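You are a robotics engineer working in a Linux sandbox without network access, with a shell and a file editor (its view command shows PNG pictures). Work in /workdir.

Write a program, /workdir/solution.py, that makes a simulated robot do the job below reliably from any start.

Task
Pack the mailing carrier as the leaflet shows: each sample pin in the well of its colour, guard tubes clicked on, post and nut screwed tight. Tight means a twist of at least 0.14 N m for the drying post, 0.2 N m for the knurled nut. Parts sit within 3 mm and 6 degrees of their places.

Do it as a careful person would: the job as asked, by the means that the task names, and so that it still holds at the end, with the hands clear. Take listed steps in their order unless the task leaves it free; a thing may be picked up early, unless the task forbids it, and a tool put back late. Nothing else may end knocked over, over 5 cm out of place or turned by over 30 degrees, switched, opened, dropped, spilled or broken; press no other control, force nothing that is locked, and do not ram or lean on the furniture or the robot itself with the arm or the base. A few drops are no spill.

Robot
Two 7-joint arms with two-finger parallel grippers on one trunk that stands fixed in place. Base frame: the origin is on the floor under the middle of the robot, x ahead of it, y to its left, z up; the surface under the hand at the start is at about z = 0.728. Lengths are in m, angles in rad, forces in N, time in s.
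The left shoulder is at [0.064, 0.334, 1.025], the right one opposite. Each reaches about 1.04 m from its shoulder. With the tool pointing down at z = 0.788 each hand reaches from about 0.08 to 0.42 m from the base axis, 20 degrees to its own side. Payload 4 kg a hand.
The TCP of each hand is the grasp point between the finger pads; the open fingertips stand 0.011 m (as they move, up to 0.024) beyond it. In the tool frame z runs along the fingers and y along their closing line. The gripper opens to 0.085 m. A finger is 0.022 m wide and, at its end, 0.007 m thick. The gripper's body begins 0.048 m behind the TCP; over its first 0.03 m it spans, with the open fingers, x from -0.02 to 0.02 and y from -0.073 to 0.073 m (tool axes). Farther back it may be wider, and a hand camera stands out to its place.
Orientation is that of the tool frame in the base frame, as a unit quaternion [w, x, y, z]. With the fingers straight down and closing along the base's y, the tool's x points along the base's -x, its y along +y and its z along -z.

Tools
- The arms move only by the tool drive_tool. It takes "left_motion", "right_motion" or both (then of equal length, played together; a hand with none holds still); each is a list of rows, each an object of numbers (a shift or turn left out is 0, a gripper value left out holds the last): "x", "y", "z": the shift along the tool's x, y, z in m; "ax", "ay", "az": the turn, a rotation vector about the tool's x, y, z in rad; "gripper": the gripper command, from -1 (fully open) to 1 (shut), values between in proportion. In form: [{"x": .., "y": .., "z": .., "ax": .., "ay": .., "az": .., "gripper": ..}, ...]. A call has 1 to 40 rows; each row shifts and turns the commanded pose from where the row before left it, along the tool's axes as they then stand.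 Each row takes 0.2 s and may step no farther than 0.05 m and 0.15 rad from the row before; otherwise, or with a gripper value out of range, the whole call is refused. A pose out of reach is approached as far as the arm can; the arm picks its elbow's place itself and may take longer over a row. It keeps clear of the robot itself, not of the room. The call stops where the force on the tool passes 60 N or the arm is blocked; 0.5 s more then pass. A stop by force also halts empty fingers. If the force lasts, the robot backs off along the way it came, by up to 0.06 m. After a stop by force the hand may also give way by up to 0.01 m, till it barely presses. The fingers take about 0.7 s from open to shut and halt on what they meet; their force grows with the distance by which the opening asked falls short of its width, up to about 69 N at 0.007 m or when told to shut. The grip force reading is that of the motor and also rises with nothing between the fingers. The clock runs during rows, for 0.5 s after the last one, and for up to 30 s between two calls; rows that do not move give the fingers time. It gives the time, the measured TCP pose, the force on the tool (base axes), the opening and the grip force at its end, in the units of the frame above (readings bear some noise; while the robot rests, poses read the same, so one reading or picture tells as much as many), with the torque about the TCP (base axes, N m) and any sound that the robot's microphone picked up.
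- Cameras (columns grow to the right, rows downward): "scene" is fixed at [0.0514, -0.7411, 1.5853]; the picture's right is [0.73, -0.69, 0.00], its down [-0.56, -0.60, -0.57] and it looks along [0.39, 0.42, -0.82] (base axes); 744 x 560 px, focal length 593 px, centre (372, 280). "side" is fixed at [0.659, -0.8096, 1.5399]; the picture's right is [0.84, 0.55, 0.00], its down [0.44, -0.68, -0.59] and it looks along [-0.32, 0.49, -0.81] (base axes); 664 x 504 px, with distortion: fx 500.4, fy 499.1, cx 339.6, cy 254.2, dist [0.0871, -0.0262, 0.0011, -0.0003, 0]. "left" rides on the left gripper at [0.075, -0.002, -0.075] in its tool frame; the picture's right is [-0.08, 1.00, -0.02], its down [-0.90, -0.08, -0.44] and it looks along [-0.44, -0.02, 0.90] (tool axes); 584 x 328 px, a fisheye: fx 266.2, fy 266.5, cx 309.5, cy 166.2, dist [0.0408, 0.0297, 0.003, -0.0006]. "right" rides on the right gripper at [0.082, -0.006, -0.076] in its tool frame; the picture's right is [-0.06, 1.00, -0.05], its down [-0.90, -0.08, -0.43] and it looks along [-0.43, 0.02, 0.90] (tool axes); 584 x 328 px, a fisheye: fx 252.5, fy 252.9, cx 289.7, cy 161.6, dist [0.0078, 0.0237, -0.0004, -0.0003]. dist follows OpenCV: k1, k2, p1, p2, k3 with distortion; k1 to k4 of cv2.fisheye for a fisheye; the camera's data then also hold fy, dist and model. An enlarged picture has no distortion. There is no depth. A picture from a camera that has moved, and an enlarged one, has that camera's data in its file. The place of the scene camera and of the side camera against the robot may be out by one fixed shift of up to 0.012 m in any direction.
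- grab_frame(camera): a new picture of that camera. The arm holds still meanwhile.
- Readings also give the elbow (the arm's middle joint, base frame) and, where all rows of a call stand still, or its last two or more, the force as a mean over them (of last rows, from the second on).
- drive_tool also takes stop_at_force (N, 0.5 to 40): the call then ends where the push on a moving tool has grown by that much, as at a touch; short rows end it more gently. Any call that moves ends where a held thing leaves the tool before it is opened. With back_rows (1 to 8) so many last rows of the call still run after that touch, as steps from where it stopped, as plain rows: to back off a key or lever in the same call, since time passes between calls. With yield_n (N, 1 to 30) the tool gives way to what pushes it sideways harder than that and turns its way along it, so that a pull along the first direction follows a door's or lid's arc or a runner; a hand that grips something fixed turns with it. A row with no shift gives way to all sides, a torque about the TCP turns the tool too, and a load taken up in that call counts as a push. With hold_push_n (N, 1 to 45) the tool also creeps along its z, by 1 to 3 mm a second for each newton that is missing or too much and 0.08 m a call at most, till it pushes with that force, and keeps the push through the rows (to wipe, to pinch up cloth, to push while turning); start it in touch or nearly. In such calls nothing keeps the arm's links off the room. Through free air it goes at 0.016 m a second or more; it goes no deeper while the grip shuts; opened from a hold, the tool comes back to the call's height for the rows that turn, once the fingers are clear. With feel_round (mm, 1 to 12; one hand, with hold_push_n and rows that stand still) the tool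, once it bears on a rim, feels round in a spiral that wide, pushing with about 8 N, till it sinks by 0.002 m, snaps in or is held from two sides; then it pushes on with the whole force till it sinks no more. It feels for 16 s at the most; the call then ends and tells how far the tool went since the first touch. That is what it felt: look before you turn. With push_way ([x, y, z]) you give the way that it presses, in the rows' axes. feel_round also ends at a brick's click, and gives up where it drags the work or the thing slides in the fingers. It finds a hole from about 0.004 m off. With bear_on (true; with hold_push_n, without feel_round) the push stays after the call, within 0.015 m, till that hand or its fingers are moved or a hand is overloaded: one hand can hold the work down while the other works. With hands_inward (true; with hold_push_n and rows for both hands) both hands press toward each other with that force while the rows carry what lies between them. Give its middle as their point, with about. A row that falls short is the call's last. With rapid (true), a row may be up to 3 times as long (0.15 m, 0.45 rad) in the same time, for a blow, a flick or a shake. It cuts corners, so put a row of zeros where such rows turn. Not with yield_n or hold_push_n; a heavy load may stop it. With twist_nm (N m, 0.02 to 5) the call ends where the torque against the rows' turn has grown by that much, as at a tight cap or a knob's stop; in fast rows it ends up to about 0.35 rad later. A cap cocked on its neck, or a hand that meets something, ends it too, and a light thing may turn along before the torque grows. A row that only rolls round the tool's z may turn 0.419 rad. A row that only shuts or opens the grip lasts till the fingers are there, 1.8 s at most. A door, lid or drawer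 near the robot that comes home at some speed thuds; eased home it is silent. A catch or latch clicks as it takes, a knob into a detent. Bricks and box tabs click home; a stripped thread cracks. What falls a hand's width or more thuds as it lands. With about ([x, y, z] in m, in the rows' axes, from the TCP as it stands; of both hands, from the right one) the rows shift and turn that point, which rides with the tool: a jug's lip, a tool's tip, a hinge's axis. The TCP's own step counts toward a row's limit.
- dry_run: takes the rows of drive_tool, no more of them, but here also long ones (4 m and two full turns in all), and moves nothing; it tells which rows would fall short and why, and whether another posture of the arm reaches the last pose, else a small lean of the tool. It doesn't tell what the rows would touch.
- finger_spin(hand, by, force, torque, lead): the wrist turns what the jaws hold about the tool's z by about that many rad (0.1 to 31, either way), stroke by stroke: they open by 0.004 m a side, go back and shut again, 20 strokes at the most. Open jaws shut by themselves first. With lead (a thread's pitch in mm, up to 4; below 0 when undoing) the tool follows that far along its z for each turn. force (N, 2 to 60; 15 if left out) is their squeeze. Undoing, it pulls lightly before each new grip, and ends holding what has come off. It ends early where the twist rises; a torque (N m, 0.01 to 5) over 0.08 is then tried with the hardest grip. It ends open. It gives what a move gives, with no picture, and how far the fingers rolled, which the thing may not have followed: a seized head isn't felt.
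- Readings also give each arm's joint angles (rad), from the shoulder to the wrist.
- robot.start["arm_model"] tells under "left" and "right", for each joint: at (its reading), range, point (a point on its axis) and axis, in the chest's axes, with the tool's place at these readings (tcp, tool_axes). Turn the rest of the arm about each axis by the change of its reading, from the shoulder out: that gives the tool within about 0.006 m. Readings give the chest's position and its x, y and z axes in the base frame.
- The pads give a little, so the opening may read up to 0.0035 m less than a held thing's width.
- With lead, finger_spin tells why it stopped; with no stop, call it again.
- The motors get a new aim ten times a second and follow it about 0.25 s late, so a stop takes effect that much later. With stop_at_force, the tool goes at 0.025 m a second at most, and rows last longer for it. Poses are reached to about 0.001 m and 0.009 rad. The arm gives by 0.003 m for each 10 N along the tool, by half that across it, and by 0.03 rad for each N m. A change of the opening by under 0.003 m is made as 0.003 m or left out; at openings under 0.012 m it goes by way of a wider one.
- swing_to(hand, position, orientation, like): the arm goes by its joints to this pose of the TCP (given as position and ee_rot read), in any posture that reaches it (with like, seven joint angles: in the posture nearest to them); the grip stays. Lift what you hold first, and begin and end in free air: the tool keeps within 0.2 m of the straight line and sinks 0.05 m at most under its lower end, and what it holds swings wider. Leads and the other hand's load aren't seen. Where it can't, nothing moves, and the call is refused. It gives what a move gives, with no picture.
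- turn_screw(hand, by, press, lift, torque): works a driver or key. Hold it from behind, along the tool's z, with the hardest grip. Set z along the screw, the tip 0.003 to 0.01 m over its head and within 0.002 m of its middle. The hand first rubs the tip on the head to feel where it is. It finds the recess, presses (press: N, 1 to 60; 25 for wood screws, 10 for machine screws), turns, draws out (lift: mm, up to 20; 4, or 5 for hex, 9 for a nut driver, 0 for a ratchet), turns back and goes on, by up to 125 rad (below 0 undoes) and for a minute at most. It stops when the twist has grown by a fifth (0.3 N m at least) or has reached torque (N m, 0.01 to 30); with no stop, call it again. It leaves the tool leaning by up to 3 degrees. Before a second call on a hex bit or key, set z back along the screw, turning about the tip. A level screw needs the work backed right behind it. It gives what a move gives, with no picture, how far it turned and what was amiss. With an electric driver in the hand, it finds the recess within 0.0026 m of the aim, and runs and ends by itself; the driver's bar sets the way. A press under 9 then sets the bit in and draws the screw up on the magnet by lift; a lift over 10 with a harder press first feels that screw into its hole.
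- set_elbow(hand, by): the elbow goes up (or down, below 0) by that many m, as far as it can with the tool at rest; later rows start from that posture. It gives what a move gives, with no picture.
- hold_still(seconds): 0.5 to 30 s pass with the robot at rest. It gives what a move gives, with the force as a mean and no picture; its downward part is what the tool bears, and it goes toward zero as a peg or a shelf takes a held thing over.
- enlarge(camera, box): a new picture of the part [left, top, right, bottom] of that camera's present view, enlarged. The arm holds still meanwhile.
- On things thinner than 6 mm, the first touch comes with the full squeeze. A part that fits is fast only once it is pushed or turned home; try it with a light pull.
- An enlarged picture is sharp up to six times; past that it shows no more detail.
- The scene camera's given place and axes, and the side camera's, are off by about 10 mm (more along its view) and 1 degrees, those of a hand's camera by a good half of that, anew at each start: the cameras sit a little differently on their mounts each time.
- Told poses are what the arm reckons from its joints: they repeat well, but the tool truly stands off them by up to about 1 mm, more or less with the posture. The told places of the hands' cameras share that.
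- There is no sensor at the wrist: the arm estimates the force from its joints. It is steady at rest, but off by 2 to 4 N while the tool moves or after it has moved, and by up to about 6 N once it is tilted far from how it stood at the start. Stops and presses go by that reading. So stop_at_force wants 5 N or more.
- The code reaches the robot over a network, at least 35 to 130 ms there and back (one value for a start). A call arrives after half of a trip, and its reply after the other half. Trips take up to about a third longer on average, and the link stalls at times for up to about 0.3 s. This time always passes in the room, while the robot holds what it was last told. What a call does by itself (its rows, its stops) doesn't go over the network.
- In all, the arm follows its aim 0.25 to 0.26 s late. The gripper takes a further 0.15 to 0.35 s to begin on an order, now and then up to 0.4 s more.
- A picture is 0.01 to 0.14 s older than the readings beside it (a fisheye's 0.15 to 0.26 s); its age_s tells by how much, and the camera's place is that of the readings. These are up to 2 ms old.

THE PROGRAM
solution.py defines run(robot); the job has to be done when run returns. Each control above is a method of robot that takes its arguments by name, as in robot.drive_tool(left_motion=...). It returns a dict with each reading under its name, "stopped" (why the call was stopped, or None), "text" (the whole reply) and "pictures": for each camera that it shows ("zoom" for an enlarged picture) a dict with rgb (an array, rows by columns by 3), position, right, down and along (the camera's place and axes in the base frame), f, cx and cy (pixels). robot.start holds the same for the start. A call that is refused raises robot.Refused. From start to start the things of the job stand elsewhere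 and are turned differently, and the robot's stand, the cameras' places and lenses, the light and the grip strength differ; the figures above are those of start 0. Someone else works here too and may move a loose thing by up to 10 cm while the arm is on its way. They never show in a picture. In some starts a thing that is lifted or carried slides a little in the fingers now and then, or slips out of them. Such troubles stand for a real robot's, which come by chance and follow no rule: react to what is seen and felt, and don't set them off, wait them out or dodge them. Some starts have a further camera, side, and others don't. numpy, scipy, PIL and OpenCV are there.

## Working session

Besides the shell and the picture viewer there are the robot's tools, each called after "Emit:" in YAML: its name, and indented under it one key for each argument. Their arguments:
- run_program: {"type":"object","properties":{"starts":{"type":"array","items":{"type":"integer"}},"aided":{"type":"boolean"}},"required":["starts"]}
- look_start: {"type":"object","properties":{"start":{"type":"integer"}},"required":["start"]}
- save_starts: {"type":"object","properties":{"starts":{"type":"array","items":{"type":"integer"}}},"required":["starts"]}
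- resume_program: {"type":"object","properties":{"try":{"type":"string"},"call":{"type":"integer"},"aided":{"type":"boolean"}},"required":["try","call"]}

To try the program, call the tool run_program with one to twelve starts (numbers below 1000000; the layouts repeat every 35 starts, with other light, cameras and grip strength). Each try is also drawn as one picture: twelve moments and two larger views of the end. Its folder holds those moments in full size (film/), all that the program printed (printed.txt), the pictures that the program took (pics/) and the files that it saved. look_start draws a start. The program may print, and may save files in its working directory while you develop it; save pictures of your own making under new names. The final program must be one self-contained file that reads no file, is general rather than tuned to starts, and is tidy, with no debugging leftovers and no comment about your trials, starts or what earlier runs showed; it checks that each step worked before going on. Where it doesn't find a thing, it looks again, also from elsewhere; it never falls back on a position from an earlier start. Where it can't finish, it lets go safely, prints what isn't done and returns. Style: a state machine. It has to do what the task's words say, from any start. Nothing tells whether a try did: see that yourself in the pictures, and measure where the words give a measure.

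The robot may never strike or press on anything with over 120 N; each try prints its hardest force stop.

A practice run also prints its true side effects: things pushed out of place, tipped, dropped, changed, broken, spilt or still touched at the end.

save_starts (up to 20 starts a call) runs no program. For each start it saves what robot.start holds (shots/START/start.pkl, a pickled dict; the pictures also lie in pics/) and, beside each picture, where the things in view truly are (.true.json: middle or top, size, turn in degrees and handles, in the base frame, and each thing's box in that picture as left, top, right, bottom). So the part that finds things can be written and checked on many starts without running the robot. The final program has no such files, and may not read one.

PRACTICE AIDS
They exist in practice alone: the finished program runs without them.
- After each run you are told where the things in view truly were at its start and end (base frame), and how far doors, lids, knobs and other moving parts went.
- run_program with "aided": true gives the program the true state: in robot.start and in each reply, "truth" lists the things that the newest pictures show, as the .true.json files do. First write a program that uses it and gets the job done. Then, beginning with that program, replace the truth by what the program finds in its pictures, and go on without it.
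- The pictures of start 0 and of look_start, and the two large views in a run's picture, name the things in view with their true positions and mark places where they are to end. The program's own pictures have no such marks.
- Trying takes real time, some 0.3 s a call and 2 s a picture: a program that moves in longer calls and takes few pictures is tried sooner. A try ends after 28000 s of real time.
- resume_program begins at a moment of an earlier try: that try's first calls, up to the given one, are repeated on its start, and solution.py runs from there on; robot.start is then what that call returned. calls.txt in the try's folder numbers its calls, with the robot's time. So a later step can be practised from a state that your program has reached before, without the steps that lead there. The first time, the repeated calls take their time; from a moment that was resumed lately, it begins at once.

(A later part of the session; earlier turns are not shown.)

Emit:
run_program:
  starts: [105,106,107,108,109,110,111,112,113,114,115,116]

```text
start 105: the program ran to its end; ended at 2068 s after 1291 calls; force stops 0; side effects: none; picture: runs/026_start105/film.png
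truly, at the start (base frame, m): carrier base middle [0.508, -0.239, 0.744], turned 107.0 degrees; red sample pin middle [0.277, -0.045, 0.75], turned -95.0 degrees; yellow sample pin middle [0.29, -0.21, 0.75], turned 69.0 degrees; green sample pin middle [0.35, -0.288, 0.75], turned 89.0 degrees; blue sample pin middle [0.311, 0.006, 0.75], turned 91.0 degrees; orange sample pin middle [0.303, -0.282, 0.75], turned -94.0 degrees; purple sample pin middle [0.406, 0.02, 0.75], turned -94.0 degrees; carrier cover middle [0.574, -0.406, 0.775], turned -75.0 degrees; sealing washer middle [0.274, -0.461, 0.732], turned 46.0 degrees; guard tube middle [0.316, -0.524, 0.739], turned 103.0 degrees; guard tube middle [0.544, -0.571, 0.739], turned -30.0 degrees; guard tube middle [0.521, -0.639, 0.739], turned -58.0 degrees; guard tube middle [0.36, -0.197, 0.739], turned 161.0 degrees; guard tube middle [0.299, -0.413, 0.739], turned 99.0 degrees; guard tube middle [0.375, -0.454, 0.749], turned 158.0 degrees; drying post middle [0.504, -0.069, 0.798], turned -54.0 degrees
truly, at the end (base frame, m): carrier base middle [0.512, -0.237, 0.744], turned 103.0 degrees; red sample pin middle [0.555, -0.25, 0.771], turned -18.0 degrees; yellow sample pin middle [0.545, -0.206, 0.771], turned 6.0 degrees; green sample pin middle [0.501, -0.193, 0.771], turned 105.0 degrees; blue sample pin middle [0.468, -0.224, 0.771], turned 67.0 degrees; orange sample pin middle [0.479, -0.268, 0.771], turned -38.0 degrees; purple sample pin middle [0.522, -0.281, 0.771], turned 122.0 degrees; carrier cover middle [0.512, -0.238, 0.79], turned -56.0 degrees; sealing washer middle [0.512, -0.237, 0.841], turned 164.0 degrees; guard tube middle [0.501, -0.193, 0.785], turned 158.0 degrees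; guard tube middle [0.555, -0.25, 0.785], turned -95.0 degrees; guard tube middle [0.468, -0.224, 0.785], turned -1.0 degrees; guard tube middle [0.479, -0.268, 0.785], turned 77.0 degrees; guard tube middle [0.522, -0.281, 0.785], turned 175.0 degrees; guard tube middle [0.545, -0.206, 0.785], turned -165.0 degrees; drying post middle [0.512, -0.237, 0.803], turned -34.0 degrees
the carrier is packed
sim 2068.2 calls 1291 real 3828 {'drive_tool': 2134, 'hold_still': 394, 'enlarge': 503, 'set_elbow': 21} cpu 364

start 106: the program ran to its end; ended at 2097 s after 1285 calls; force stops 0; side effects: none; picture: runs/026_start106/film.png
truly, at the start (base frame, m): carrier base middle [0.604, -0.101, 0.756], turned -65.0 degrees; red sample pin middle [0.338, -0.096, 0.762], turned -59.0 degrees; yellow sample pin middle [0.67, 0.009, 0.762], turned -48.0 degrees; green sample pin middle [0.325, 0.021, 0.762], turned -89.0 degrees; blue sample pin middle [0.464, -0.158, 0.762], turned -134.0 degrees; orange sample pin middle [0.433, -0.195, 0.762], turned -78.0 degrees; purple sample pin middle [0.586, 0.176, 0.762], turned 83.0 degrees; carrier cover middle [0.847, -0.259, 0.788], turned 47.0 degrees; sealing washer middle [0.713, -0.036, 0.743], turned -152.0 degrees; guard tube middle [0.493, -0.287, 0.751], turned 72.0 degrees; guard tube middle [0.565, -0.22, 0.751], turned 4.0 degrees; guard tube middle [0.766, -0.17, 0.751], turned 25.0 degrees; guard tube middle [0.756, -0.36, 0.76], turned -116.0 degrees; guard tube middle [0.602, -0.301, 0.76], turned 116.0 degrees; guard tube middle [0.615, -0.405, 0.751], turned 110.0 degrees; drying post middle [0.506, 0.079, 0.812], turned 92.0 degrees
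truly, at the end (base frame, m): carrier base middle [0.605, -0.1, 0.756], turned -64.0 degrees; red sample pin middle [0.558, -0.096, 0.784], turned -140.0 degrees; yellow sample pin middle [0.578, -0.139, 0.784], turned -48.0 degrees; green sample pin middle [0.625, -0.143, 0.784], turned 171.0 degrees; blue sample pin middle [0.652, -0.104, 0.784], turned 166.0 degrees; orange sample pin middle [0.631, -0.061, 0.784], turned 0.0 degrees; purple sample pin middle [0.584, -0.057, 0.784], turned 84.0 degrees; carrier cover middle [0.604, -0.1, 0.803], turned 67.0 degrees; sealing washer middle [0.605, -0.1, 0.857], turned -172.0 degrees; guard tube middle [0.584, -0.057, 0.799], turned 128.0 degrees; guard tube middle [0.578, -0.139, 0.799], turned 124.0 degrees; guard tube middle [0.652, -0.104, 0.799], turned -35.0 degrees; guard tube middle [0.558, -0.096, 0.799], turned 112.0 degrees; guard tube middle [0.631, -0.061, 0.799], turned 98.0 degrees; guard tube middle [0.625, -0.143, 0.799], turned 9.0 degrees; drying post middle [0.605, -0.1, 0.817], turned -140.0 degrees
screw: [863] the post does not run down its thread
the carrier is packed
sim 2096.5 calls 1285 real 3889 {'drive_tool': 2089, 'hold_still': 347, 'enlarge': 485, 'set_elbow': 21} cpu 451

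start 107: the program ran to its end; ended at 1884 s after 1198 calls; force stops 0; side effects: none; picture: runs/026_start107/film.png
truly, at the start (base frame, m): carrier base middle [0.657, -0.017, 0.752], turned 35.0 degrees; red sample pin middle [0.787, 0.003, 0.758], turned -139.0 degrees; yellow sample pin middle [0.538, -0.064, 0.758], turned -103.0 degrees; green sample pin middle [0.573, 0.258, 0.758], turned 47.0 degrees; blue sample pin middle [0.355, -0.042, 0.758], turned -59.0 degrees; orange sample pin middle [0.343, 0.037, 0.758], turned -130.0 degrees; purple sample pin middle [0.49, -0.209, 0.758], turned 69.0 degrees; carrier cover middle [0.781, -0.12, 0.782], turned -137.0 degrees; sealing washer middle [0.692, 0.133, 0.74], turned 38.0 degrees; guard tube middle [0.59, -0.218, 0.747], turned 100.0 degrees; guard tube middle [0.474, -0.138, 0.747], turned 27.0 degrees; guard tube middle [0.533, -0.268, 0.747], turned 32.0 degrees; guard tube middle [0.67, -0.168, 0.747], turned -48.0 degrees; guard tube middle [0.46, -0.047, 0.747], turned 81.0 degrees; guard tube middle [0.671, -0.223, 0.757], turned -2.0 degrees; drying post middle [0.561, 0.126, 0.804], turned 130.0 degrees
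truly, at the end (base frame, m): carrier base middle [0.663, -0.013, 0.752], turned 10.0 degrees; red sample pin middle [0.648, -0.055, 0.779], turned -144.0 degrees; yellow sample pin middle [0.692, -0.047, 0.779], turned -167.0 degrees; green sample pin middle [0.707, -0.005, 0.779], turned -18.0 degrees; blue sample pin middle [0.678, 0.028, 0.779], turned -43.0 degrees; orange sample pin middle [0.635, 0.021, 0.779], turned 66.0 degrees; purple sample pin middle [0.62, -0.021, 0.779], turned 67.0 degrees; carrier cover middle [0.664, -0.013, 0.797], turned -123.0 degrees; sealing washer middle [0.663, -0.013, 0.847], turned -130.0 degrees; guard tube middle [0.707, -0.005, 0.793], turned 96.0 degrees; guard tube middle [0.648, -0.055, 0.793], turned -178.0 degrees; guard tube middle [0.678, 0.028, 0.793], turned 175.0 degrees; guard tube middle [0.635, 0.021, 0.793], turned -128.0 degrees; guard tube middle [0.692, -0.047, 0.793], turned 116.0 degrees; guard tube middle [0.62, -0.021, 0.793], turned 150.0 degrees; drying post middle [0.663, -0.013, 0.809], turned -118.0 degrees
the carrier is packed
sim 1884.2 calls 1198 real 3566 {'drive_tool': 1990, 'hold_still': 344, 'enlarge': 437, 'set_elbow': 11} cpu 354

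start 108: the program ran to its end; ended at 2868 s after 1508 calls; force stops 0; side effects: none; picture: runs/026_start108/film.png
truly, at the start (base frame, m): carrier base middle [0.595, 0.076, 0.74], turned -52.0 degrees; red sample pin middle [0.608, 0.242, 0.746], turned -144.0 degrees; yellow sample pin middle [0.393, 0.247, 0.746], turned -71.0 degrees; green sample pin middle [0.313, 0.078, 0.746], turned 130.0 degrees; blue sample pin middle [0.413, -0.013, 0.746], turned 123.0 degrees; orange sample pin middle [0.483, -0.096, 0.746], turned 54.0 degrees; purple sample pin middle [0.634, 0.187, 0.746], turned -37.0 degrees; carrier cover middle [0.765, -0.039, 0.772], turned -60.0 degrees; sealing washer middle [0.508, -0.055, 0.727], turned 143.0 degrees; guard tube middle [0.859, -0.108, 0.734], turned 87.0 degrees; guard tube middle [0.504, -0.019, 0.734], turned -82.0 degrees; guard tube middle [0.701, -0.173, 0.739], turned 32.0 degrees; guard tube middle [0.748, 0.071, 0.734], turned 1.0 degrees; guard tube middle [0.468, 0.034, 0.734], turned -26.0 degrees; guard tube middle [0.7, 0.141, 0.734], turned 140.0 degrees; drying post middle [0.519, 0.218, 0.796], turned 0.0 degrees
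truly, at the end (base frame, m): carrier base middle [0.616, 0.075, 0.74], turned -140.0 degrees; red sample pin middle [0.607, 0.122, 0.768], turned 10.0 degrees; yellow sample pin middle [0.57, 0.091, 0.768], turned -157.0 degrees; green sample pin middle [0.579, 0.043, 0.768], turned 63.0 degrees; blue sample pin middle [0.624, 0.028, 0.768], turned 97.0 degrees; orange sample pin middle [0.661, 0.059, 0.768], turned 47.0 degrees; purple sample pin middle [0.652, 0.106, 0.768], turned -65.0 degrees; carrier cover middle [0.615, 0.075, 0.788], turned -130.0 degrees; sealing washer middle [0.615, 0.074, 0.842], turned 150.0 degrees; guard tube middle [0.652, 0.106, 0.783], turned -137.0 degrees; guard tube middle [0.624, 0.028, 0.783], turned -130.0 degrees; guard tube middle [0.607, 0.122, 0.783], turned 83.0 degrees; guard tube middle [0.57, 0.091, 0.783], turned -166.0 degrees; guard tube middle [0.579, 0.043, 0.783], turned -135.0 degrees; guard tube middle [0.661, 0.059, 0.783], turned 56.0 degrees; drying post middle [0.616, 0.075, 0.801], turned 90.0 degrees
carry: [551] stopped in row 6 (right hand): the held thing left the tool; the commanded pose is now the measured one
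take: [737] the tube has shifted
take: [752] the tube has shifted
take: [767] the tube has shifted
take: [781] the tube has shifted
take: [795] the tube has shifted
take: [810] the tube has shifted
take: [824] the tube has shifted
take: [839] the tube has shifted
take: [853] the tube has shifted
take: [873] the tube has shifted
take: [887] the tube has shifted
carry: [1197] stopped in row 4 (left hand): the held thing left the tool; the commanded pose is now the measured one
the carrier is packed
sim 2867.5 calls 1508 real 5484 {'drive_tool': 2866, 'hold_still': 436, 'enlarge': 575, 'set_elbow': 25} cpu 1008

start 109: the program ran to its end; ended at 1954 s after 1290 calls; force stops 0; side effects: none; picture: runs/026_start109/film.png
truly, at the start (base frame, m): carrier base middle [0.563, -0.004, 0.75], turned -53.0 degrees; red sample pin middle [0.459, 0.224, 0.756], turned 89.0 degrees; yellow sample pin middle [0.528, -0.15, 0.756], turned 145.0 degrees; green sample pin middle [0.685, 0.076, 0.756], turned -18.0 degrees; blue sample pin middle [0.298, 0.001, 0.756], turned -92.0 degrees; orange sample pin middle [0.47, -0.098, 0.756], turned 46.0 degrees; purple sample pin middle [0.588, 0.199, 0.756], turned -159.0 degrees; carrier cover middle [0.836, -0.184, 0.781], turned -169.0 degrees; sealing washer middle [0.372, -0.016, 0.738], turned -38.0 degrees; guard tube middle [0.754, -0.04, 0.745], turned -151.0 degrees; guard tube middle [0.65, -0.187, 0.756], turned 48.0 degrees; guard tube middle [0.752, -0.292, 0.756], turned 174.0 degrees; guard tube middle [0.396, -0.142, 0.745], turned -162.0 degrees; guard tube middle [0.559, -0.199, 0.745], turned 20.0 degrees; guard tube middle [0.624, -0.369, 0.745], turned -68.0 degrees; drying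 post middle [0.531, 0.143, 0.804], turned -120.0 degrees
truly, at the end (base frame, m): carrier base middle [0.563, -0.003, 0.75], turned -54.0 degrees; red sample pin middle [0.519, -0.009, 0.777], turned 29.0 degrees; yellow sample pin middle [0.545, -0.045, 0.777], turned -179.0 degrees; green sample pin middle [0.591, -0.04, 0.777], turned -37.0 degrees; blue sample pin middle [0.609, 0.002, 0.777], turned -112.0 degrees; orange sample pin middle [0.582, 0.038, 0.777], turned 66.0 degrees; purple sample pin middle [0.537, 0.033, 0.777], turned 161.0 degrees; carrier cover middle [0.563, -0.003, 0.796], turned -150.0 degrees; sealing washer middle [0.563, -0.003, 0.847], turned -58.0 degrees; guard tube middle [0.609, 0.002, 0.792], turned -72.0 degrees; guard tube middle [0.519, -0.009, 0.792], turned 118.0 degrees; guard tube middle [0.582, 0.038, 0.792], turned -127.0 degrees; guard tube middle [0.591, -0.04, 0.792], turned 58.0 degrees; guard tube middle [0.537, 0.033, 0.792], turned -94.0 degrees; guard tube middle [0.545, -0.045, 0.792], turned -128.0 degrees; drying post middle [0.563, -0.003, 0.809], turned 96.0 degrees
take: [318] the pin has shifted
the carrier is packed
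sim 1953.7 calls 1290 real 3627 {'drive_tool': 1909, 'hold_still': 364, 'enlarge': 561, 'set_elbow': 19} cpu 357

start 110: the program ran to its end; ended at 2007 s after 1284 calls; force stops 0; side effects: none; picture: runs/026_start110/film.png
truly, at the start (base frame, m): carrier base middle [0.623, -0.06, 0.737], turned 153.0 degrees; red sample pin middle [0.323, 0.037, 0.743], turned -90.0 degrees; yellow sample pin middle [0.49, -0.096, 0.743], turned 110.0 degrees; green sample pin middle [0.457, 0.164, 0.743], turned -15.0 degrees; blue sample pin middle [0.392, 0.065, 0.743], turned 8.0 degrees; orange sample pin middle [0.528, -0.151, 0.743], turned 173.0 degrees; purple sample pin middle [0.358, -0.112, 0.743], turned 68.0 degrees; carrier cover middle [0.785, -0.201, 0.767], turned 46.0 degrees; sealing washer middle [0.524, -0.195, 0.725], turned -157.0 degrees; guard tube middle [0.642, -0.325, 0.742], turned -61.0 degrees; guard tube middle [0.509, -0.243, 0.732], turned 150.0 degrees; guard tube middle [0.725, -0.42, 0.732], turned -80.0 degrees; guard tube middle [0.562, -0.311, 0.732], turned -75.0 degrees; guard tube middle [0.726, -0.345, 0.742], turned 36.0 degrees; guard tube middle [0.611, -0.417, 0.732], turned -48.0 degrees; drying post middle [0.501, 0.039, 0.79], turned -106.0 degrees
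truly, at the end (base frame, m): carrier base middle [0.631, -0.052, 0.737], turned 130.0 degrees; red sample pin middle [0.675, -0.044, 0.764], turned 107.0 degrees; yellow sample pin middle [0.647, -0.01, 0.764], turned 169.0 degrees; green sample pin middle [0.602, -0.017, 0.764], turned -58.0 degrees; blue sample pin middle [0.587, -0.059, 0.764], turned -161.0 degrees; orange sample pin middle [0.616, -0.094, 0.764], turned 70.0 degrees; purple sample pin middle [0.66, -0.086, 0.764], turned 19.0 degrees; carrier cover middle [0.631, -0.051, 0.782], turned 46.0 degrees; sealing washer middle [0.631, -0.052, 0.833], turned -118.0 degrees; guard tube middle [0.675, -0.044, 0.778], turned -169.0 degrees; guard tube middle [0.66, -0.086, 0.778], turned 121.0 degrees; guard tube middle [0.647, -0.01, 0.778], turned 55.0 degrees; guard tube middle [0.602, -0.017, 0.778], turned 88.0 degrees; guard tube middle [0.587, -0.059, 0.778], turned 91.0 degrees; guard tube middle [0.616, -0.094, 0.778], turned -32.0 degrees; drying post middle [0.631, -0.052, 0.795], turned -50.0 degrees
take: [614] the fingers met something
take: [692] the fingers met something
the carrier is packed
sim 2007.0 calls 1284 real 3930 {'drive_tool': 2301, 'hold_still': 394, 'enlarge': 460, 'set_elbow': 17} cpu 339

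start 111: the program ran to its end; ended at 1858 s after 1190 calls; force stops 0; side effects: none; picture: runs/026_start111/film.png
truly, at the start (base frame, m): carrier base middle [0.664, 0.049, 0.754], turned -30.0 degrees; red sample pin middle [0.551, -0.084, 0.76], turned 104.0 degrees; yellow sample pin middle [0.434, 0.002, 0.76], turned 24.0 degrees; green sample pin middle [0.538, 0.011, 0.76], turned -98.0 degrees; blue sample pin middle [0.755, 0.16, 0.76], turned -178.0 degrees; orange sample pin middle [0.564, 0.325, 0.76], turned 20.0 degrees; purple sample pin middle [0.687, 0.201, 0.76], turned 14.0 degrees; carrier cover middle [0.904, -0.094, 0.785], turned 0.0 degrees; sealing washer middle [0.366, 0.143, 0.742], turned -8.0 degrees; guard tube middle [0.489, -0.016, 0.749], turned -58.0 degrees; guard tube middle [0.722, -0.29, 0.749], turned -169.0 degrees; guard tube middle [0.602, -0.046, 0.749], turned 179.0 degrees; guard tube middle [0.632, -0.206, 0.749], turned 66.0 degrees; guard tube middle [0.856, 0.044, 0.749], turned 60.0 degrees; guard tube middle [0.747, -0.343, 0.749], turned 47.0 degrees; drying post middle [0.536, 0.237, 0.808], turned 25.0 degrees
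truly, at the end (base frame, m): carrier base middle [0.665, 0.051, 0.754], turned -33.0 degrees; red sample pin middle [0.625, 0.03, 0.781], turned 122.0 degrees; yellow sample pin middle [0.663, 0.005, 0.781], turned -19.0 degrees; green sample pin middle [0.704, 0.026, 0.781], turned -82.0 degrees; blue sample pin middle [0.706, 0.072, 0.781], turned 119.0 degrees; orange sample pin middle [0.668, 0.096, 0.781], turned -22.0 degrees; purple sample pin middle [0.627, 0.076, 0.781], turned 11.0 degrees; carrier cover middle [0.666, 0.051, 0.8], turned 17.0 degrees; sealing washer middle [0.666, 0.05, 0.852], turned -71.0 degrees; guard tube middle [0.706, 0.072, 0.796], turned -141.0 degrees; guard tube middle [0.668, 0.096, 0.796], turned -71.0 degrees; guard tube middle [0.704, 0.026, 0.796], turned 97.0 degrees; guard tube middle [0.663, 0.005, 0.796], turned -79.0 degrees; guard tube middle [0.627, 0.076, 0.796], turned 5.0 degrees; guard tube middle [0.625, 0.03, 0.796], turned -104.0 degrees; drying post middle [0.665, 0.051, 0.813], turned -135.0 degrees
the carrier is packed
sim 1857.5 calls 1190 real 3375 {'drive_tool': 1843, 'hold_still': 315, 'enlarge': 435, 'set_elbow': 13} cpu 360

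start 112: the program ran to its end; ended at 1842 s after 1168 calls; force stops 0; side effects: none; picture: runs/026_start112/film.png
truly, at the start (base frame, m): carrier base middle [0.615, 0.014, 0.741], turned -26.0 degrees; red sample pin middle [0.738, 0.034, 0.747], turned 9.0 degrees; yellow sample pin middle [0.37, -0.021, 0.747], turned -6.0 degrees; green sample pin middle [0.513, -0.074, 0.747], turned 55.0 degrees; blue sample pin middle [0.33, 0.121, 0.747], turned 16.0 degrees; orange sample pin middle [0.43, 0.216, 0.747], turned 167.0 degrees; purple sample pin middle [0.546, -0.232, 0.747], turned 76.0 degrees; carrier cover middle [0.788, -0.101, 0.771], turned -27.0 degrees; sealing washer middle [0.277, 0.074, 0.728], turned -42.0 degrees; guard tube middle [0.498, -0.007, 0.735], turned -6.0 degrees; guard tube middle [0.626, -0.136, 0.746], turned 91.0 degrees; guard tube middle [0.509, -0.181, 0.735], turned 87.0 degrees; guard tube middle [0.652, -0.364, 0.735], turned -111.0 degrees; guard tube middle [0.578, -0.112, 0.735], turned -133.0 degrees; guard tube middle [0.443, -0.142, 0.735], turned 135.0 degrees; drying post middle [0.573, 0.185, 0.793], turned 63.0 degrees
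truly, at the end (base frame, m): carrier base middle [0.621, 0.015, 0.741], turned -36.0 degrees; red sample pin middle [0.58, -0.003, 0.767], turned -1.0 degrees; yellow sample pin middle [0.617, -0.029, 0.767], turned 44.0 degrees; green sample pin middle [0.657, -0.011, 0.767], turned 86.0 degrees; blue sample pin middle [0.662, 0.034, 0.767], turned -74.0 degrees; orange sample pin middle [0.625, 0.06, 0.767], turned 77.0 degrees; purple sample pin middle [0.585, 0.041, 0.767], turned 106.0 degrees; carrier cover middle [0.621, 0.015, 0.785], turned -9.0 degrees; sealing washer middle [0.621, 0.015, 0.836], turned -5.0 degrees; guard tube middle [0.657, -0.011, 0.781], turned -175.0 degrees; guard tube middle [0.662, 0.034, 0.781], turned -69.0 degrees; guard tube middle [0.617, -0.029, 0.781], turned -123.0 degrees; guard tube middle [0.58, -0.003, 0.781], turned -172.0 degrees; guard tube middle [0.585, 0.041, 0.781], turned -74.0 degrees; guard tube middle [0.625, 0.06, 0.781], turned -175.0 degrees; drying post middle [0.621, 0.015, 0.798], turned 96.0 degrees
the carrier is packed
sim 1841.9 calls 1168 real 3510 {'drive_tool': 2003, 'hold_still': 354, 'enlarge': 447, 'set_elbow': 23} cpu 302

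start 113: the program ran to its end; ended at 2078 s after 1265 calls; force stops 0; side effects: none; picture: runs/026_start113/film.png
truly, at the start (base frame, m): carrier base middle [0.66, -0.087, 0.754], turned -42.0 degrees; red sample pin middle [0.745, -0.171, 0.76], turned 41.0 degrees; yellow sample pin middle [0.43, -0.217, 0.76], turned -86.0 degrees; green sample pin middle [0.628, 0.022, 0.76], turned 28.0 degrees; blue sample pin middle [0.709, -0.203, 0.76], turned -93.0 degrees; orange sample pin middle [0.548, -0.182, 0.76], turned -121.0 degrees; purple sample pin middle [0.56, -0.39, 0.76], turned 32.0 degrees; carrier cover middle [0.797, -0.294, 0.785], turned 140.0 degrees; sealing washer middle [0.598, -0.186, 0.742], turned -92.0 degrees; guard tube middle [0.786, -0.138, 0.749], turned 26.0 degrees; guard tube middle [0.601, -0.456, 0.749], turned 75.0 degrees; guard tube middle [0.589, -0.222, 0.749], turned -130.0 degrees; guard tube middle [0.493, -0.163, 0.749], turned -128.0 degrees; guard tube middle [0.671, -0.501, 0.749], turned -29.0 degrees; guard tube middle [0.685, -0.258, 0.749], turned -12.0 degrees; drying post middle [0.5, -0.011, 0.808], turned -16.0 degrees
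truly, at the end (base frame, m): carrier base middle [0.68, -0.076, 0.754], turned -71.0 degrees; red sample pin middle [0.636, -0.068, 0.781], turned -37.0 degrees; yellow sample pin middle [0.651, -0.11, 0.781], turned -136.0 degrees; green sample pin middle [0.696, -0.119, 0.781], turned -91.0 degrees; blue sample pin middle [0.725, -0.084, 0.781], turned -1.0 degrees; orange sample pin middle [0.71, -0.041, 0.781], turned -169.0 degrees; purple sample pin middle [0.665, -0.033, 0.781], turned 23.0 degrees; carrier cover middle [0.681, -0.076, 0.8], turned 140.0 degrees; sealing washer middle [0.681, -0.076, 0.851], turned 167.0 degrees; guard tube middle [0.665, -0.033, 0.795], turned 143.0 degrees; guard tube middle [0.71, -0.041, 0.795], turned 86.0 degrees; guard tube middle [0.725, -0.084, 0.795], turned -99.0 degrees; guard tube middle [0.696, -0.119, 0.795], turned -164.0 degrees; guard tube middle [0.651, -0.11, 0.795], turned 148.0 degrees; guard tube middle [0.636, -0.068, 0.795], turned -35.0 degrees; drying post middle [0.68, -0.076, 0.813], turned -125.0 degrees
the carrier is packed
sim 2078.3 calls 1265 real 4152 {'drive_tool': 2333, 'hold_still': 414, 'enlarge': 471, 'set_elbow': 28} cpu 475

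start 114: the program ran to its end; ended at 2039 s after 1248 calls; force stops 0; side effects: none; picture: runs/026_start114/film.png
truly, at the start (base frame, m): carrier base middle [0.634, 0.207, 0.742], turned 58.0 degrees; red sample pin middle [0.38, 0.098, 0.749], turned -19.0 degrees; yellow sample pin middle [0.751, 0.15, 0.749], turned 114.0 degrees; green sample pin middle [0.315, 0.16, 0.749], turned 90.0 degrees; blue sample pin middle [0.346, 0.318, 0.749], turned 60.0 degrees; orange sample pin middle [0.57, 0.398, 0.749], turned 140.0 degrees; purple sample pin middle [0.535, 0.137, 0.749], turned 154.0 degrees; carrier cover middle [0.804, 0.017, 0.775], turned 39.0 degrees; sealing washer middle [0.422, 0.065, 0.729], turned 67.0 degrees; guard tube middle [0.52, 0.037, 0.737], turned 61.0 degrees; guard tube middle [0.506, 0.186, 0.737], turned -89.0 degrees; guard tube middle [0.588, -0.015, 0.746], turned 3.0 degrees; guard tube middle [0.691, 0.109, 0.737], turned 85.0 degrees; guard tube middle [0.748, -0.256, 0.737], turned 142.0 degrees; guard tube middle [0.616, -0.201, 0.737], turned 12.0 degrees; drying post middle [0.492, 0.313, 0.799], turned 80.0 degrees
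truly, at the end (base frame, m): carrier base middle [0.663, 0.199, 0.742], turned 32.0 degrees; red sample pin middle [0.665, 0.151, 0.771], turned 55.0 degrees; yellow sample pin middle [0.706, 0.177, 0.771], turned 108.0 degrees; green sample pin middle [0.703, 0.225, 0.771], turned 64.0 degrees; blue sample pin middle [0.661, 0.246, 0.771], turned 144.0 degrees; orange sample pin middle [0.621, 0.221, 0.771], turned 94.0 degrees; purple sample pin middle [0.623, 0.173, 0.771], turned 128.0 degrees; carrier cover middle [0.663, 0.198, 0.79], turned 45.0 degrees; sealing washer middle [0.664, 0.198, 0.845], turned 91.0 degrees; guard tube middle [0.706, 0.177, 0.786], turned -65.0 degrees; guard tube middle [0.623, 0.173, 0.786], turned -149.0 degrees; guard tube middle [0.703, 0.225, 0.786], turned 98.0 degrees; guard tube middle [0.661, 0.246, 0.786], turned -140.0 degrees; guard tube middle [0.621, 0.221, 0.786], turned 62.0 degrees; guard tube middle [0.665, 0.151, 0.786], turned -173.0 degrees; drying post middle [0.663, 0.199, 0.804], turned -89.0 degrees
carry: [1000] stopped in row 4 (left hand): the held thing left the tool; the commanded pose is now the measured one
the carrier is packed
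sim 2039.1 calls 1248 real 3820 {'drive_tool': 2050, 'set_elbow': 16, 'hold_still': 340, 'enlarge': 477} cpu 458

start 115: the program ran to its end; ended at 2258 s after 1384 calls; force stops 0; side effects: none; picture: runs/026_start115/film.png
truly, at the start (base frame, m): carrier base middle [0.492, -0.029, 0.745], turned -65.0 degrees; red sample pin middle [0.452, 0.274, 0.751], turned 2.0 degrees; yellow sample pin middle [0.27, 0.183, 0.751], turned -29.0 degrees; green sample pin middle [0.345, 0.047, 0.751], turned -56.0 degrees; blue sample pin middle [0.474, 0.143, 0.757], turned 69.0 degrees; orange sample pin middle [0.521, 0.257, 0.751], turned 116.0 degrees; purple sample pin middle [0.591, 0.234, 0.751], turned 74.0 degrees; carrier cover middle [0.557, -0.271, 0.775], turned -6.0 degrees; sealing washer middle [0.249, 0.085, 0.733], turned 104.0 degrees; guard tube middle [0.296, -0.246, 0.751], turned 157.0 degrees; guard tube middle [0.266, -0.1, 0.74], turned -40.0 degrees; guard tube middle [0.403, -0.157, 0.751], turned -13.0 degrees; guard tube middle [0.288, 0.069, 0.74], turned -165.0 degrees; guard tube middle [0.34, -0.002, 0.74], turned 88.0 degrees; guard tube middle [0.229, -0.33, 0.74], turned -161.0 degrees; drying post middle [0.538, 0.152, 0.798], turned 174.0 degrees
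truly, at the end (base frame, m): carrier base middle [0.505, -0.035, 0.745], turned -90.0 degrees; red sample pin middle [0.466, -0.013, 0.772], turned 36.0 degrees; yellow sample pin middle [0.466, -0.058, 0.772], turned -114.0 degrees; green sample pin middle [0.505, -0.08, 0.772], turned -162.0 degrees; blue sample pin middle [0.544, -0.057, 0.772], turned 43.0 degrees; orange sample pin middle [0.544, -0.012, 0.772], turned -49.0 degrees; purple sample pin middle [0.504, 0.01, 0.772], turned 61.0 degrees; carrier cover middle [0.505, -0.035, 0.79], turned 21.0 degrees; sealing washer middle [0.505, -0.036, 0.841], turned 70.0 degrees; guard tube middle [0.466, -0.058, 0.786], turned -149.0 degrees; guard tube middle [0.505, -0.08, 0.786], turned -85.0 degrees; guard tube middle [0.466, -0.013, 0.786], turned -68.0 degrees; guard tube middle [0.544, -0.012, 0.786], turned -70.0 degrees; guard tube middle [0.544, -0.057, 0.786], turned -36.0 degrees; guard tube middle [0.504, 0.01, 0.786], turned -145.0 degrees; drying post middle [0.505, -0.035, 0.803], turned -22.0 degrees
carry: [226] stopped in row 5 (left hand): the held thing left the tool; the commanded pose is now the measured one
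carry: [861] stopped in row 4 (right hand): the held thing left the tool; the commanded pose is now the measured one
carry: [1155] stopped in row 6 (left hand): the held thing left the tool; the commanded pose is now the measured one
the carrier is packed
sim 2258.0 calls 1384 real 4167 {'drive_tool': 2273, 'hold_still': 438, 'enlarge': 569, 'set_elbow': 37} cpu 436

start 116: the program ran to its end; ended at 2040 s after 1263 calls; force stops 0; side effects: none; picture: runs/026_start116/film.png
truly, at the start (base frame, m): carrier base middle [0.606, -0.019, 0.75], turned -41.0 degrees; red sample pin middle [0.432, -0.091, 0.756], turned 14.0 degrees; yellow sample pin middle [0.732, 0.047, 0.756], turned -126.0 degrees; green sample pin middle [0.414, 0.162, 0.756], turned -10.0 degrees; blue sample pin middle [0.487, -0.034, 0.756], turned -142.0 degrees; orange sample pin middle [0.682, 0.106, 0.756], turned -134.0 degrees; purple sample pin middle [0.381, -0.076, 0.756], turned -152.0 degrees; carrier cover middle [0.851, -0.172, 0.78], turned 47.0 degrees; sealing washer middle [0.571, -0.149, 0.738], turned -175.0 degrees; guard tube middle [0.699, -0.25, 0.755], turned -26.0 degrees; guard tube middle [0.482, -0.222, 0.745], turned 27.0 degrees; guard tube middle [0.52, -0.158, 0.745], turned 62.0 degrees; guard tube middle [0.481, -0.107, 0.745], turned -24.0 degrees; guard tube middle [0.583, -0.28, 0.744], turned -58.0 degrees; guard tube middle [0.608, -0.357, 0.745], turned -124.0 degrees; drying post middle [0.544, 0.17, 0.803], turned 42.0 degrees
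truly, at the end (base frame, m): carrier base middle [0.642, -0.015, 0.75], turned -90.0 degrees; red sample pin middle [0.602, 0.007, 0.777], turned -36.0 degrees; yellow sample pin middle [0.603, -0.038, 0.777], turned 145.0 degrees; green sample pin middle [0.642, -0.06, 0.777], turned -139.0 degrees; blue sample pin middle [0.681, -0.037, 0.777], turned -151.0 degrees; orange sample pin middle [0.68, 0.008, 0.777], turned 177.0 degrees; purple sample pin middle [0.641, 0.03, 0.777], turned 160.0 degrees; carrier cover middle [0.642, -0.015, 0.795], turned 40.0 degrees; sealing washer middle [0.641, -0.016, 0.846], turned -22.0 degrees; guard tube middle [0.603, -0.038, 0.791], turned -133.0 degrees; guard tube middle [0.68, 0.008, 0.791], turned 97.0 degrees; guard tube middle [0.642, -0.06, 0.791], turned -47.0 degrees; guard tube middle [0.681, -0.037, 0.791], turned -94.0 degrees; guard tube middle [0.641, 0.03, 0.791], turned -128.0 degrees; guard tube middle [0.602, 0.007, 0.791], turned -13.0 degrees; drying post middle [0.642, -0.015, 0.808], turned 79.0 degrees
the carrier is packed
sim 2039.7 calls 1263 real 4019 {'drive_tool': 2436, 'hold_still': 417, 'enlarge': 483, 'set_elbow': 16} cpu 340
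```

```bash
cd /workdir && cat twist.sh && ./twist.sh 026_start{105,106,107,108,109,110,111,112,113,114,115,116} 2>&1 | cut -c1-260
```

```text
#!/bin/bash
for r in "$@"; do echo "== $r"; grep -E "# (twist|idle|fitted (post|nut))" runs/$r/spy.txt | sed -E 's/.*idle.*\] /IDLE /; s/.*fitted (post|nut) \[ *\S+ +\S+ +(\S+) *\].*\] (\S+) .*/\1:\2@\3/; s/.*twist (\S+) dragged (\S+) slid (\S+) push (\S+)/T\1(d\2,p\4)/' | tr '\n' ' ' | sed -E 's/post://g;s/nut:/n/g;s/\(d0\.[0-4][0-9]*,p14\)//g;s/(@-?[0-9]+)\.[0-9]+/\1/g'; echo; done
== 026_start105
4.03@47 3.63@47 3.06@47 2.44@47 1.91@47 1.24@47 0.85@47 0.68@47 IDLE 0.08 T0.1 T0.09 T0.05 T0.06 T0.0 T0.22 T0.13 T0.05 T0.0 T-0.01 T0.11 T0.09 T-0.01 T0.18 T0.13 T0.06 0.16@47 T0.07 T0.12 T0.15 T0.13 T0.59(d1.71,p14) -0.04@45 n7.82@45 n7.61@45 n6.89@45 n6.17@
== 026_start106
4.98@55 4.49@55 3.9@55 3.27@55 2.57@55 2.29@55 1.72@55 1.1@55 0.81@55 0.7@55 IDLE 0.01 T0.06 T0.15 T0.12 T0.05 T0.18 T0.1 T0.1 T0.1 T0.01 T0.08 T0.02 T0.06 T0.04 T0.18 T0.05 -0.09@55 T0.22 T0.15 T0.42 -0.53@55 n8.41@55 n8.26@55 n7.59@55 n6.72@55 n5.81@55 n5.29
== 026_start107
4.84@34 4.29@34 3.66@34 3.01@34 2.37@34 1.85@34 1.18@34 0.8@34 0.82@34 IDLE 0.03 T-0.03 T-0.04 T-0.11 T-0.1 T-0.01 T0.04 T-0.07 T-0.0 T0.03 T-0.01 T-0.02 T0.02 T-0.05 T-0.05 0.17@34 T-0.01 T0.02 T0.14 T0.32(d12.36,p14) T0.63(d4.31,p23) 0.07@16 n7.09@16 n6.53@1
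== 026_start108
5.16@6 4.5@6 4.03@6 3.38@6 2.76@6 2.13@6 1.46@6 0.7@6 0.75@6 IDLE -0.09 T0.06 T0.08 T0.08 T0.03 T0.11 T0.07 T-0.08 T-0.04 T0.06 T-0.03 T0.05 T-0.1 T0.0 T0.03 T0.12 0.08@6 T0.09 T0.18 T0.34(d9.3,p14) T0.56(d6.71,p23) 0.12@-10 n7.@-10 n6.31@-10 n5.87@-10 n5.09@-
== 026_start109
3.62@6 3.04@6 2.52@6 1.89@6 1.17@6 0.72@6 0.75@6 IDLE 0.03 T-0.13 T-0.01 T-0.1 T0.03 T0.04 T0.01 T0.13 T-0.07 T-0.17 T-0.01 T0.01 T0.15 T-0.08 T0.06 T-0.01 -0.04@6 T-0.02 T0.05 T0.42 -0.1@6 n7.49@6 n6.6@6 n6.15@6 n5.61@6 n4.8@6 n4.27@6 n3.91@6 n3.@6 n2.62@6 n1
== 026_start110
5.21@32 4.66@32 4.06@32 3.27@32 2.92@32 2.13@32 1.62@32 1.06@32 0.62@32 0.6@32 IDLE -0.06 T0.1 T0.04 T0.18 T0.1 T0.02 T0.03 T0.03 T0.12 T-0.03 T-0.03 T0.03 T0.15 T0.12 T0.09 -0.1@32 T0.53(d3.56,p14) -0.49@29 n6.57@29 n5.92@29 n5.13@29 n4.55@29 n3.71@29 n3.44@2
== 026_start111
4.82@29 4.15@29 3.43@29 2.9@29 2.24@29 1.61@29 0.9@29 0.94@29 IDLE 0.12 T0.15 T-0.0 T0.01 T-0.02 T0.16 T0.05 T0.01 T0.02 T0.16 T0.14 T0.04 T0.12 T0.03 T0.02 0.3@29 T0.04 T0.14 T-0.02 T0.07 T0.17 T0.09 T-0.0 T-0.1 T0.15 T0.54 -0.21@29 n6.89@29 n6.39@29 n5.52@29
== 026_start112
4.29@34 3.61@34 3.12@34 2.54@34 1.79@34 1.23@34 0.77@34 0.65@33 IDLE -0.1 T-0.0 T0.02 T0.03 T0.2 T-0.01 T0.03 T0.03 T-0.04 T-0.0 T-0.11 T0.05 T-0.1 T0.05 T0.45(d6.1,p14) 0.22@27 n6.5@27 n6.33@27 n5.7@27 n4.97@27 n4.18@27 n3.74@27 n3.15@27 n2.65@27 n1.74@27 n0.
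== 026_start113
3.11@18 2.44@18 1.77@17 1.19@17 0.42@17 0.39@17 IDLE 0.01 T0.1 T0.09 T0.09 T0.07 T0.14 T0.12 T0.1 T0.06 T0.02 T-0.06 T0.04 T-0.03 T0.08 T0.18 0.03@17 T-0.01 T0.06 T0.11 T0.05 T-0.12 T0.02 T-0.04 T0.09 T0.06 T0.14 T0.09 T0.35(d0.88,p14) T0.46(d5.2,p14) -0.33@10
== 026_start114
5.16@-2 4.52@-3 3.89@-3 3.31@-3 2.64@-3 2.09@-3 1.36@-3 0.75@-3 0.96@-3 IDLE -0.09 T-0.03 T-0.01 T0.03 T-0.03 T0.1 T0.0 T-0.01 T-0.16 T0.03 T-0.02 T0.04 T0.09 T0.19 T0.17(d6.63,p14) 0.13@-10 T0.42(d2.99,p23) 0.23@-13 n8.13@-13 n7.62@-13 n6.96@-13 n6.02@-13 n5.
== 026_start115
2.55@54 2.28@54 1.78@55 1.2@55 0.91@55 0.93@55 IDLE 0.11 T-0.09 T0.12 T-0.06 T0.01 T-0.1 T-0.02 T-0.05 T0.09 T0.2 T0.0 T0.04 T0.08 T0.06 T0.04 T0.0 -0.19@55 T0.06 T-0.11 T-0.09 T0.06 T0.01 T-0.02 T-0.08 T-0.02 T-0.03 T-0.09 T0.0 T0.03 T-0.21 T-0.02 -0.86@54 T0
== 026_start116
5.28@19 4.56@19 4.@18 3.35@18 2.7@17 2.16@16 1.39@16 1.43@16 IDLE -0.02 T0.12 T-0.01 T0.1 T-0.04 T0.08 T-0.06 T-0.16 T-0.01 T0.08 T-0.1 T0.06 T0.02 T0.04 T-0.01 0.92@15 T-0.08 T-0.12 T-0.06 T0.06 T0.18 T0.02 T-0.06 T-0.1 T0.04 T0.08 T0.02 T0.12 T-0.1 T-0.16 0.
```

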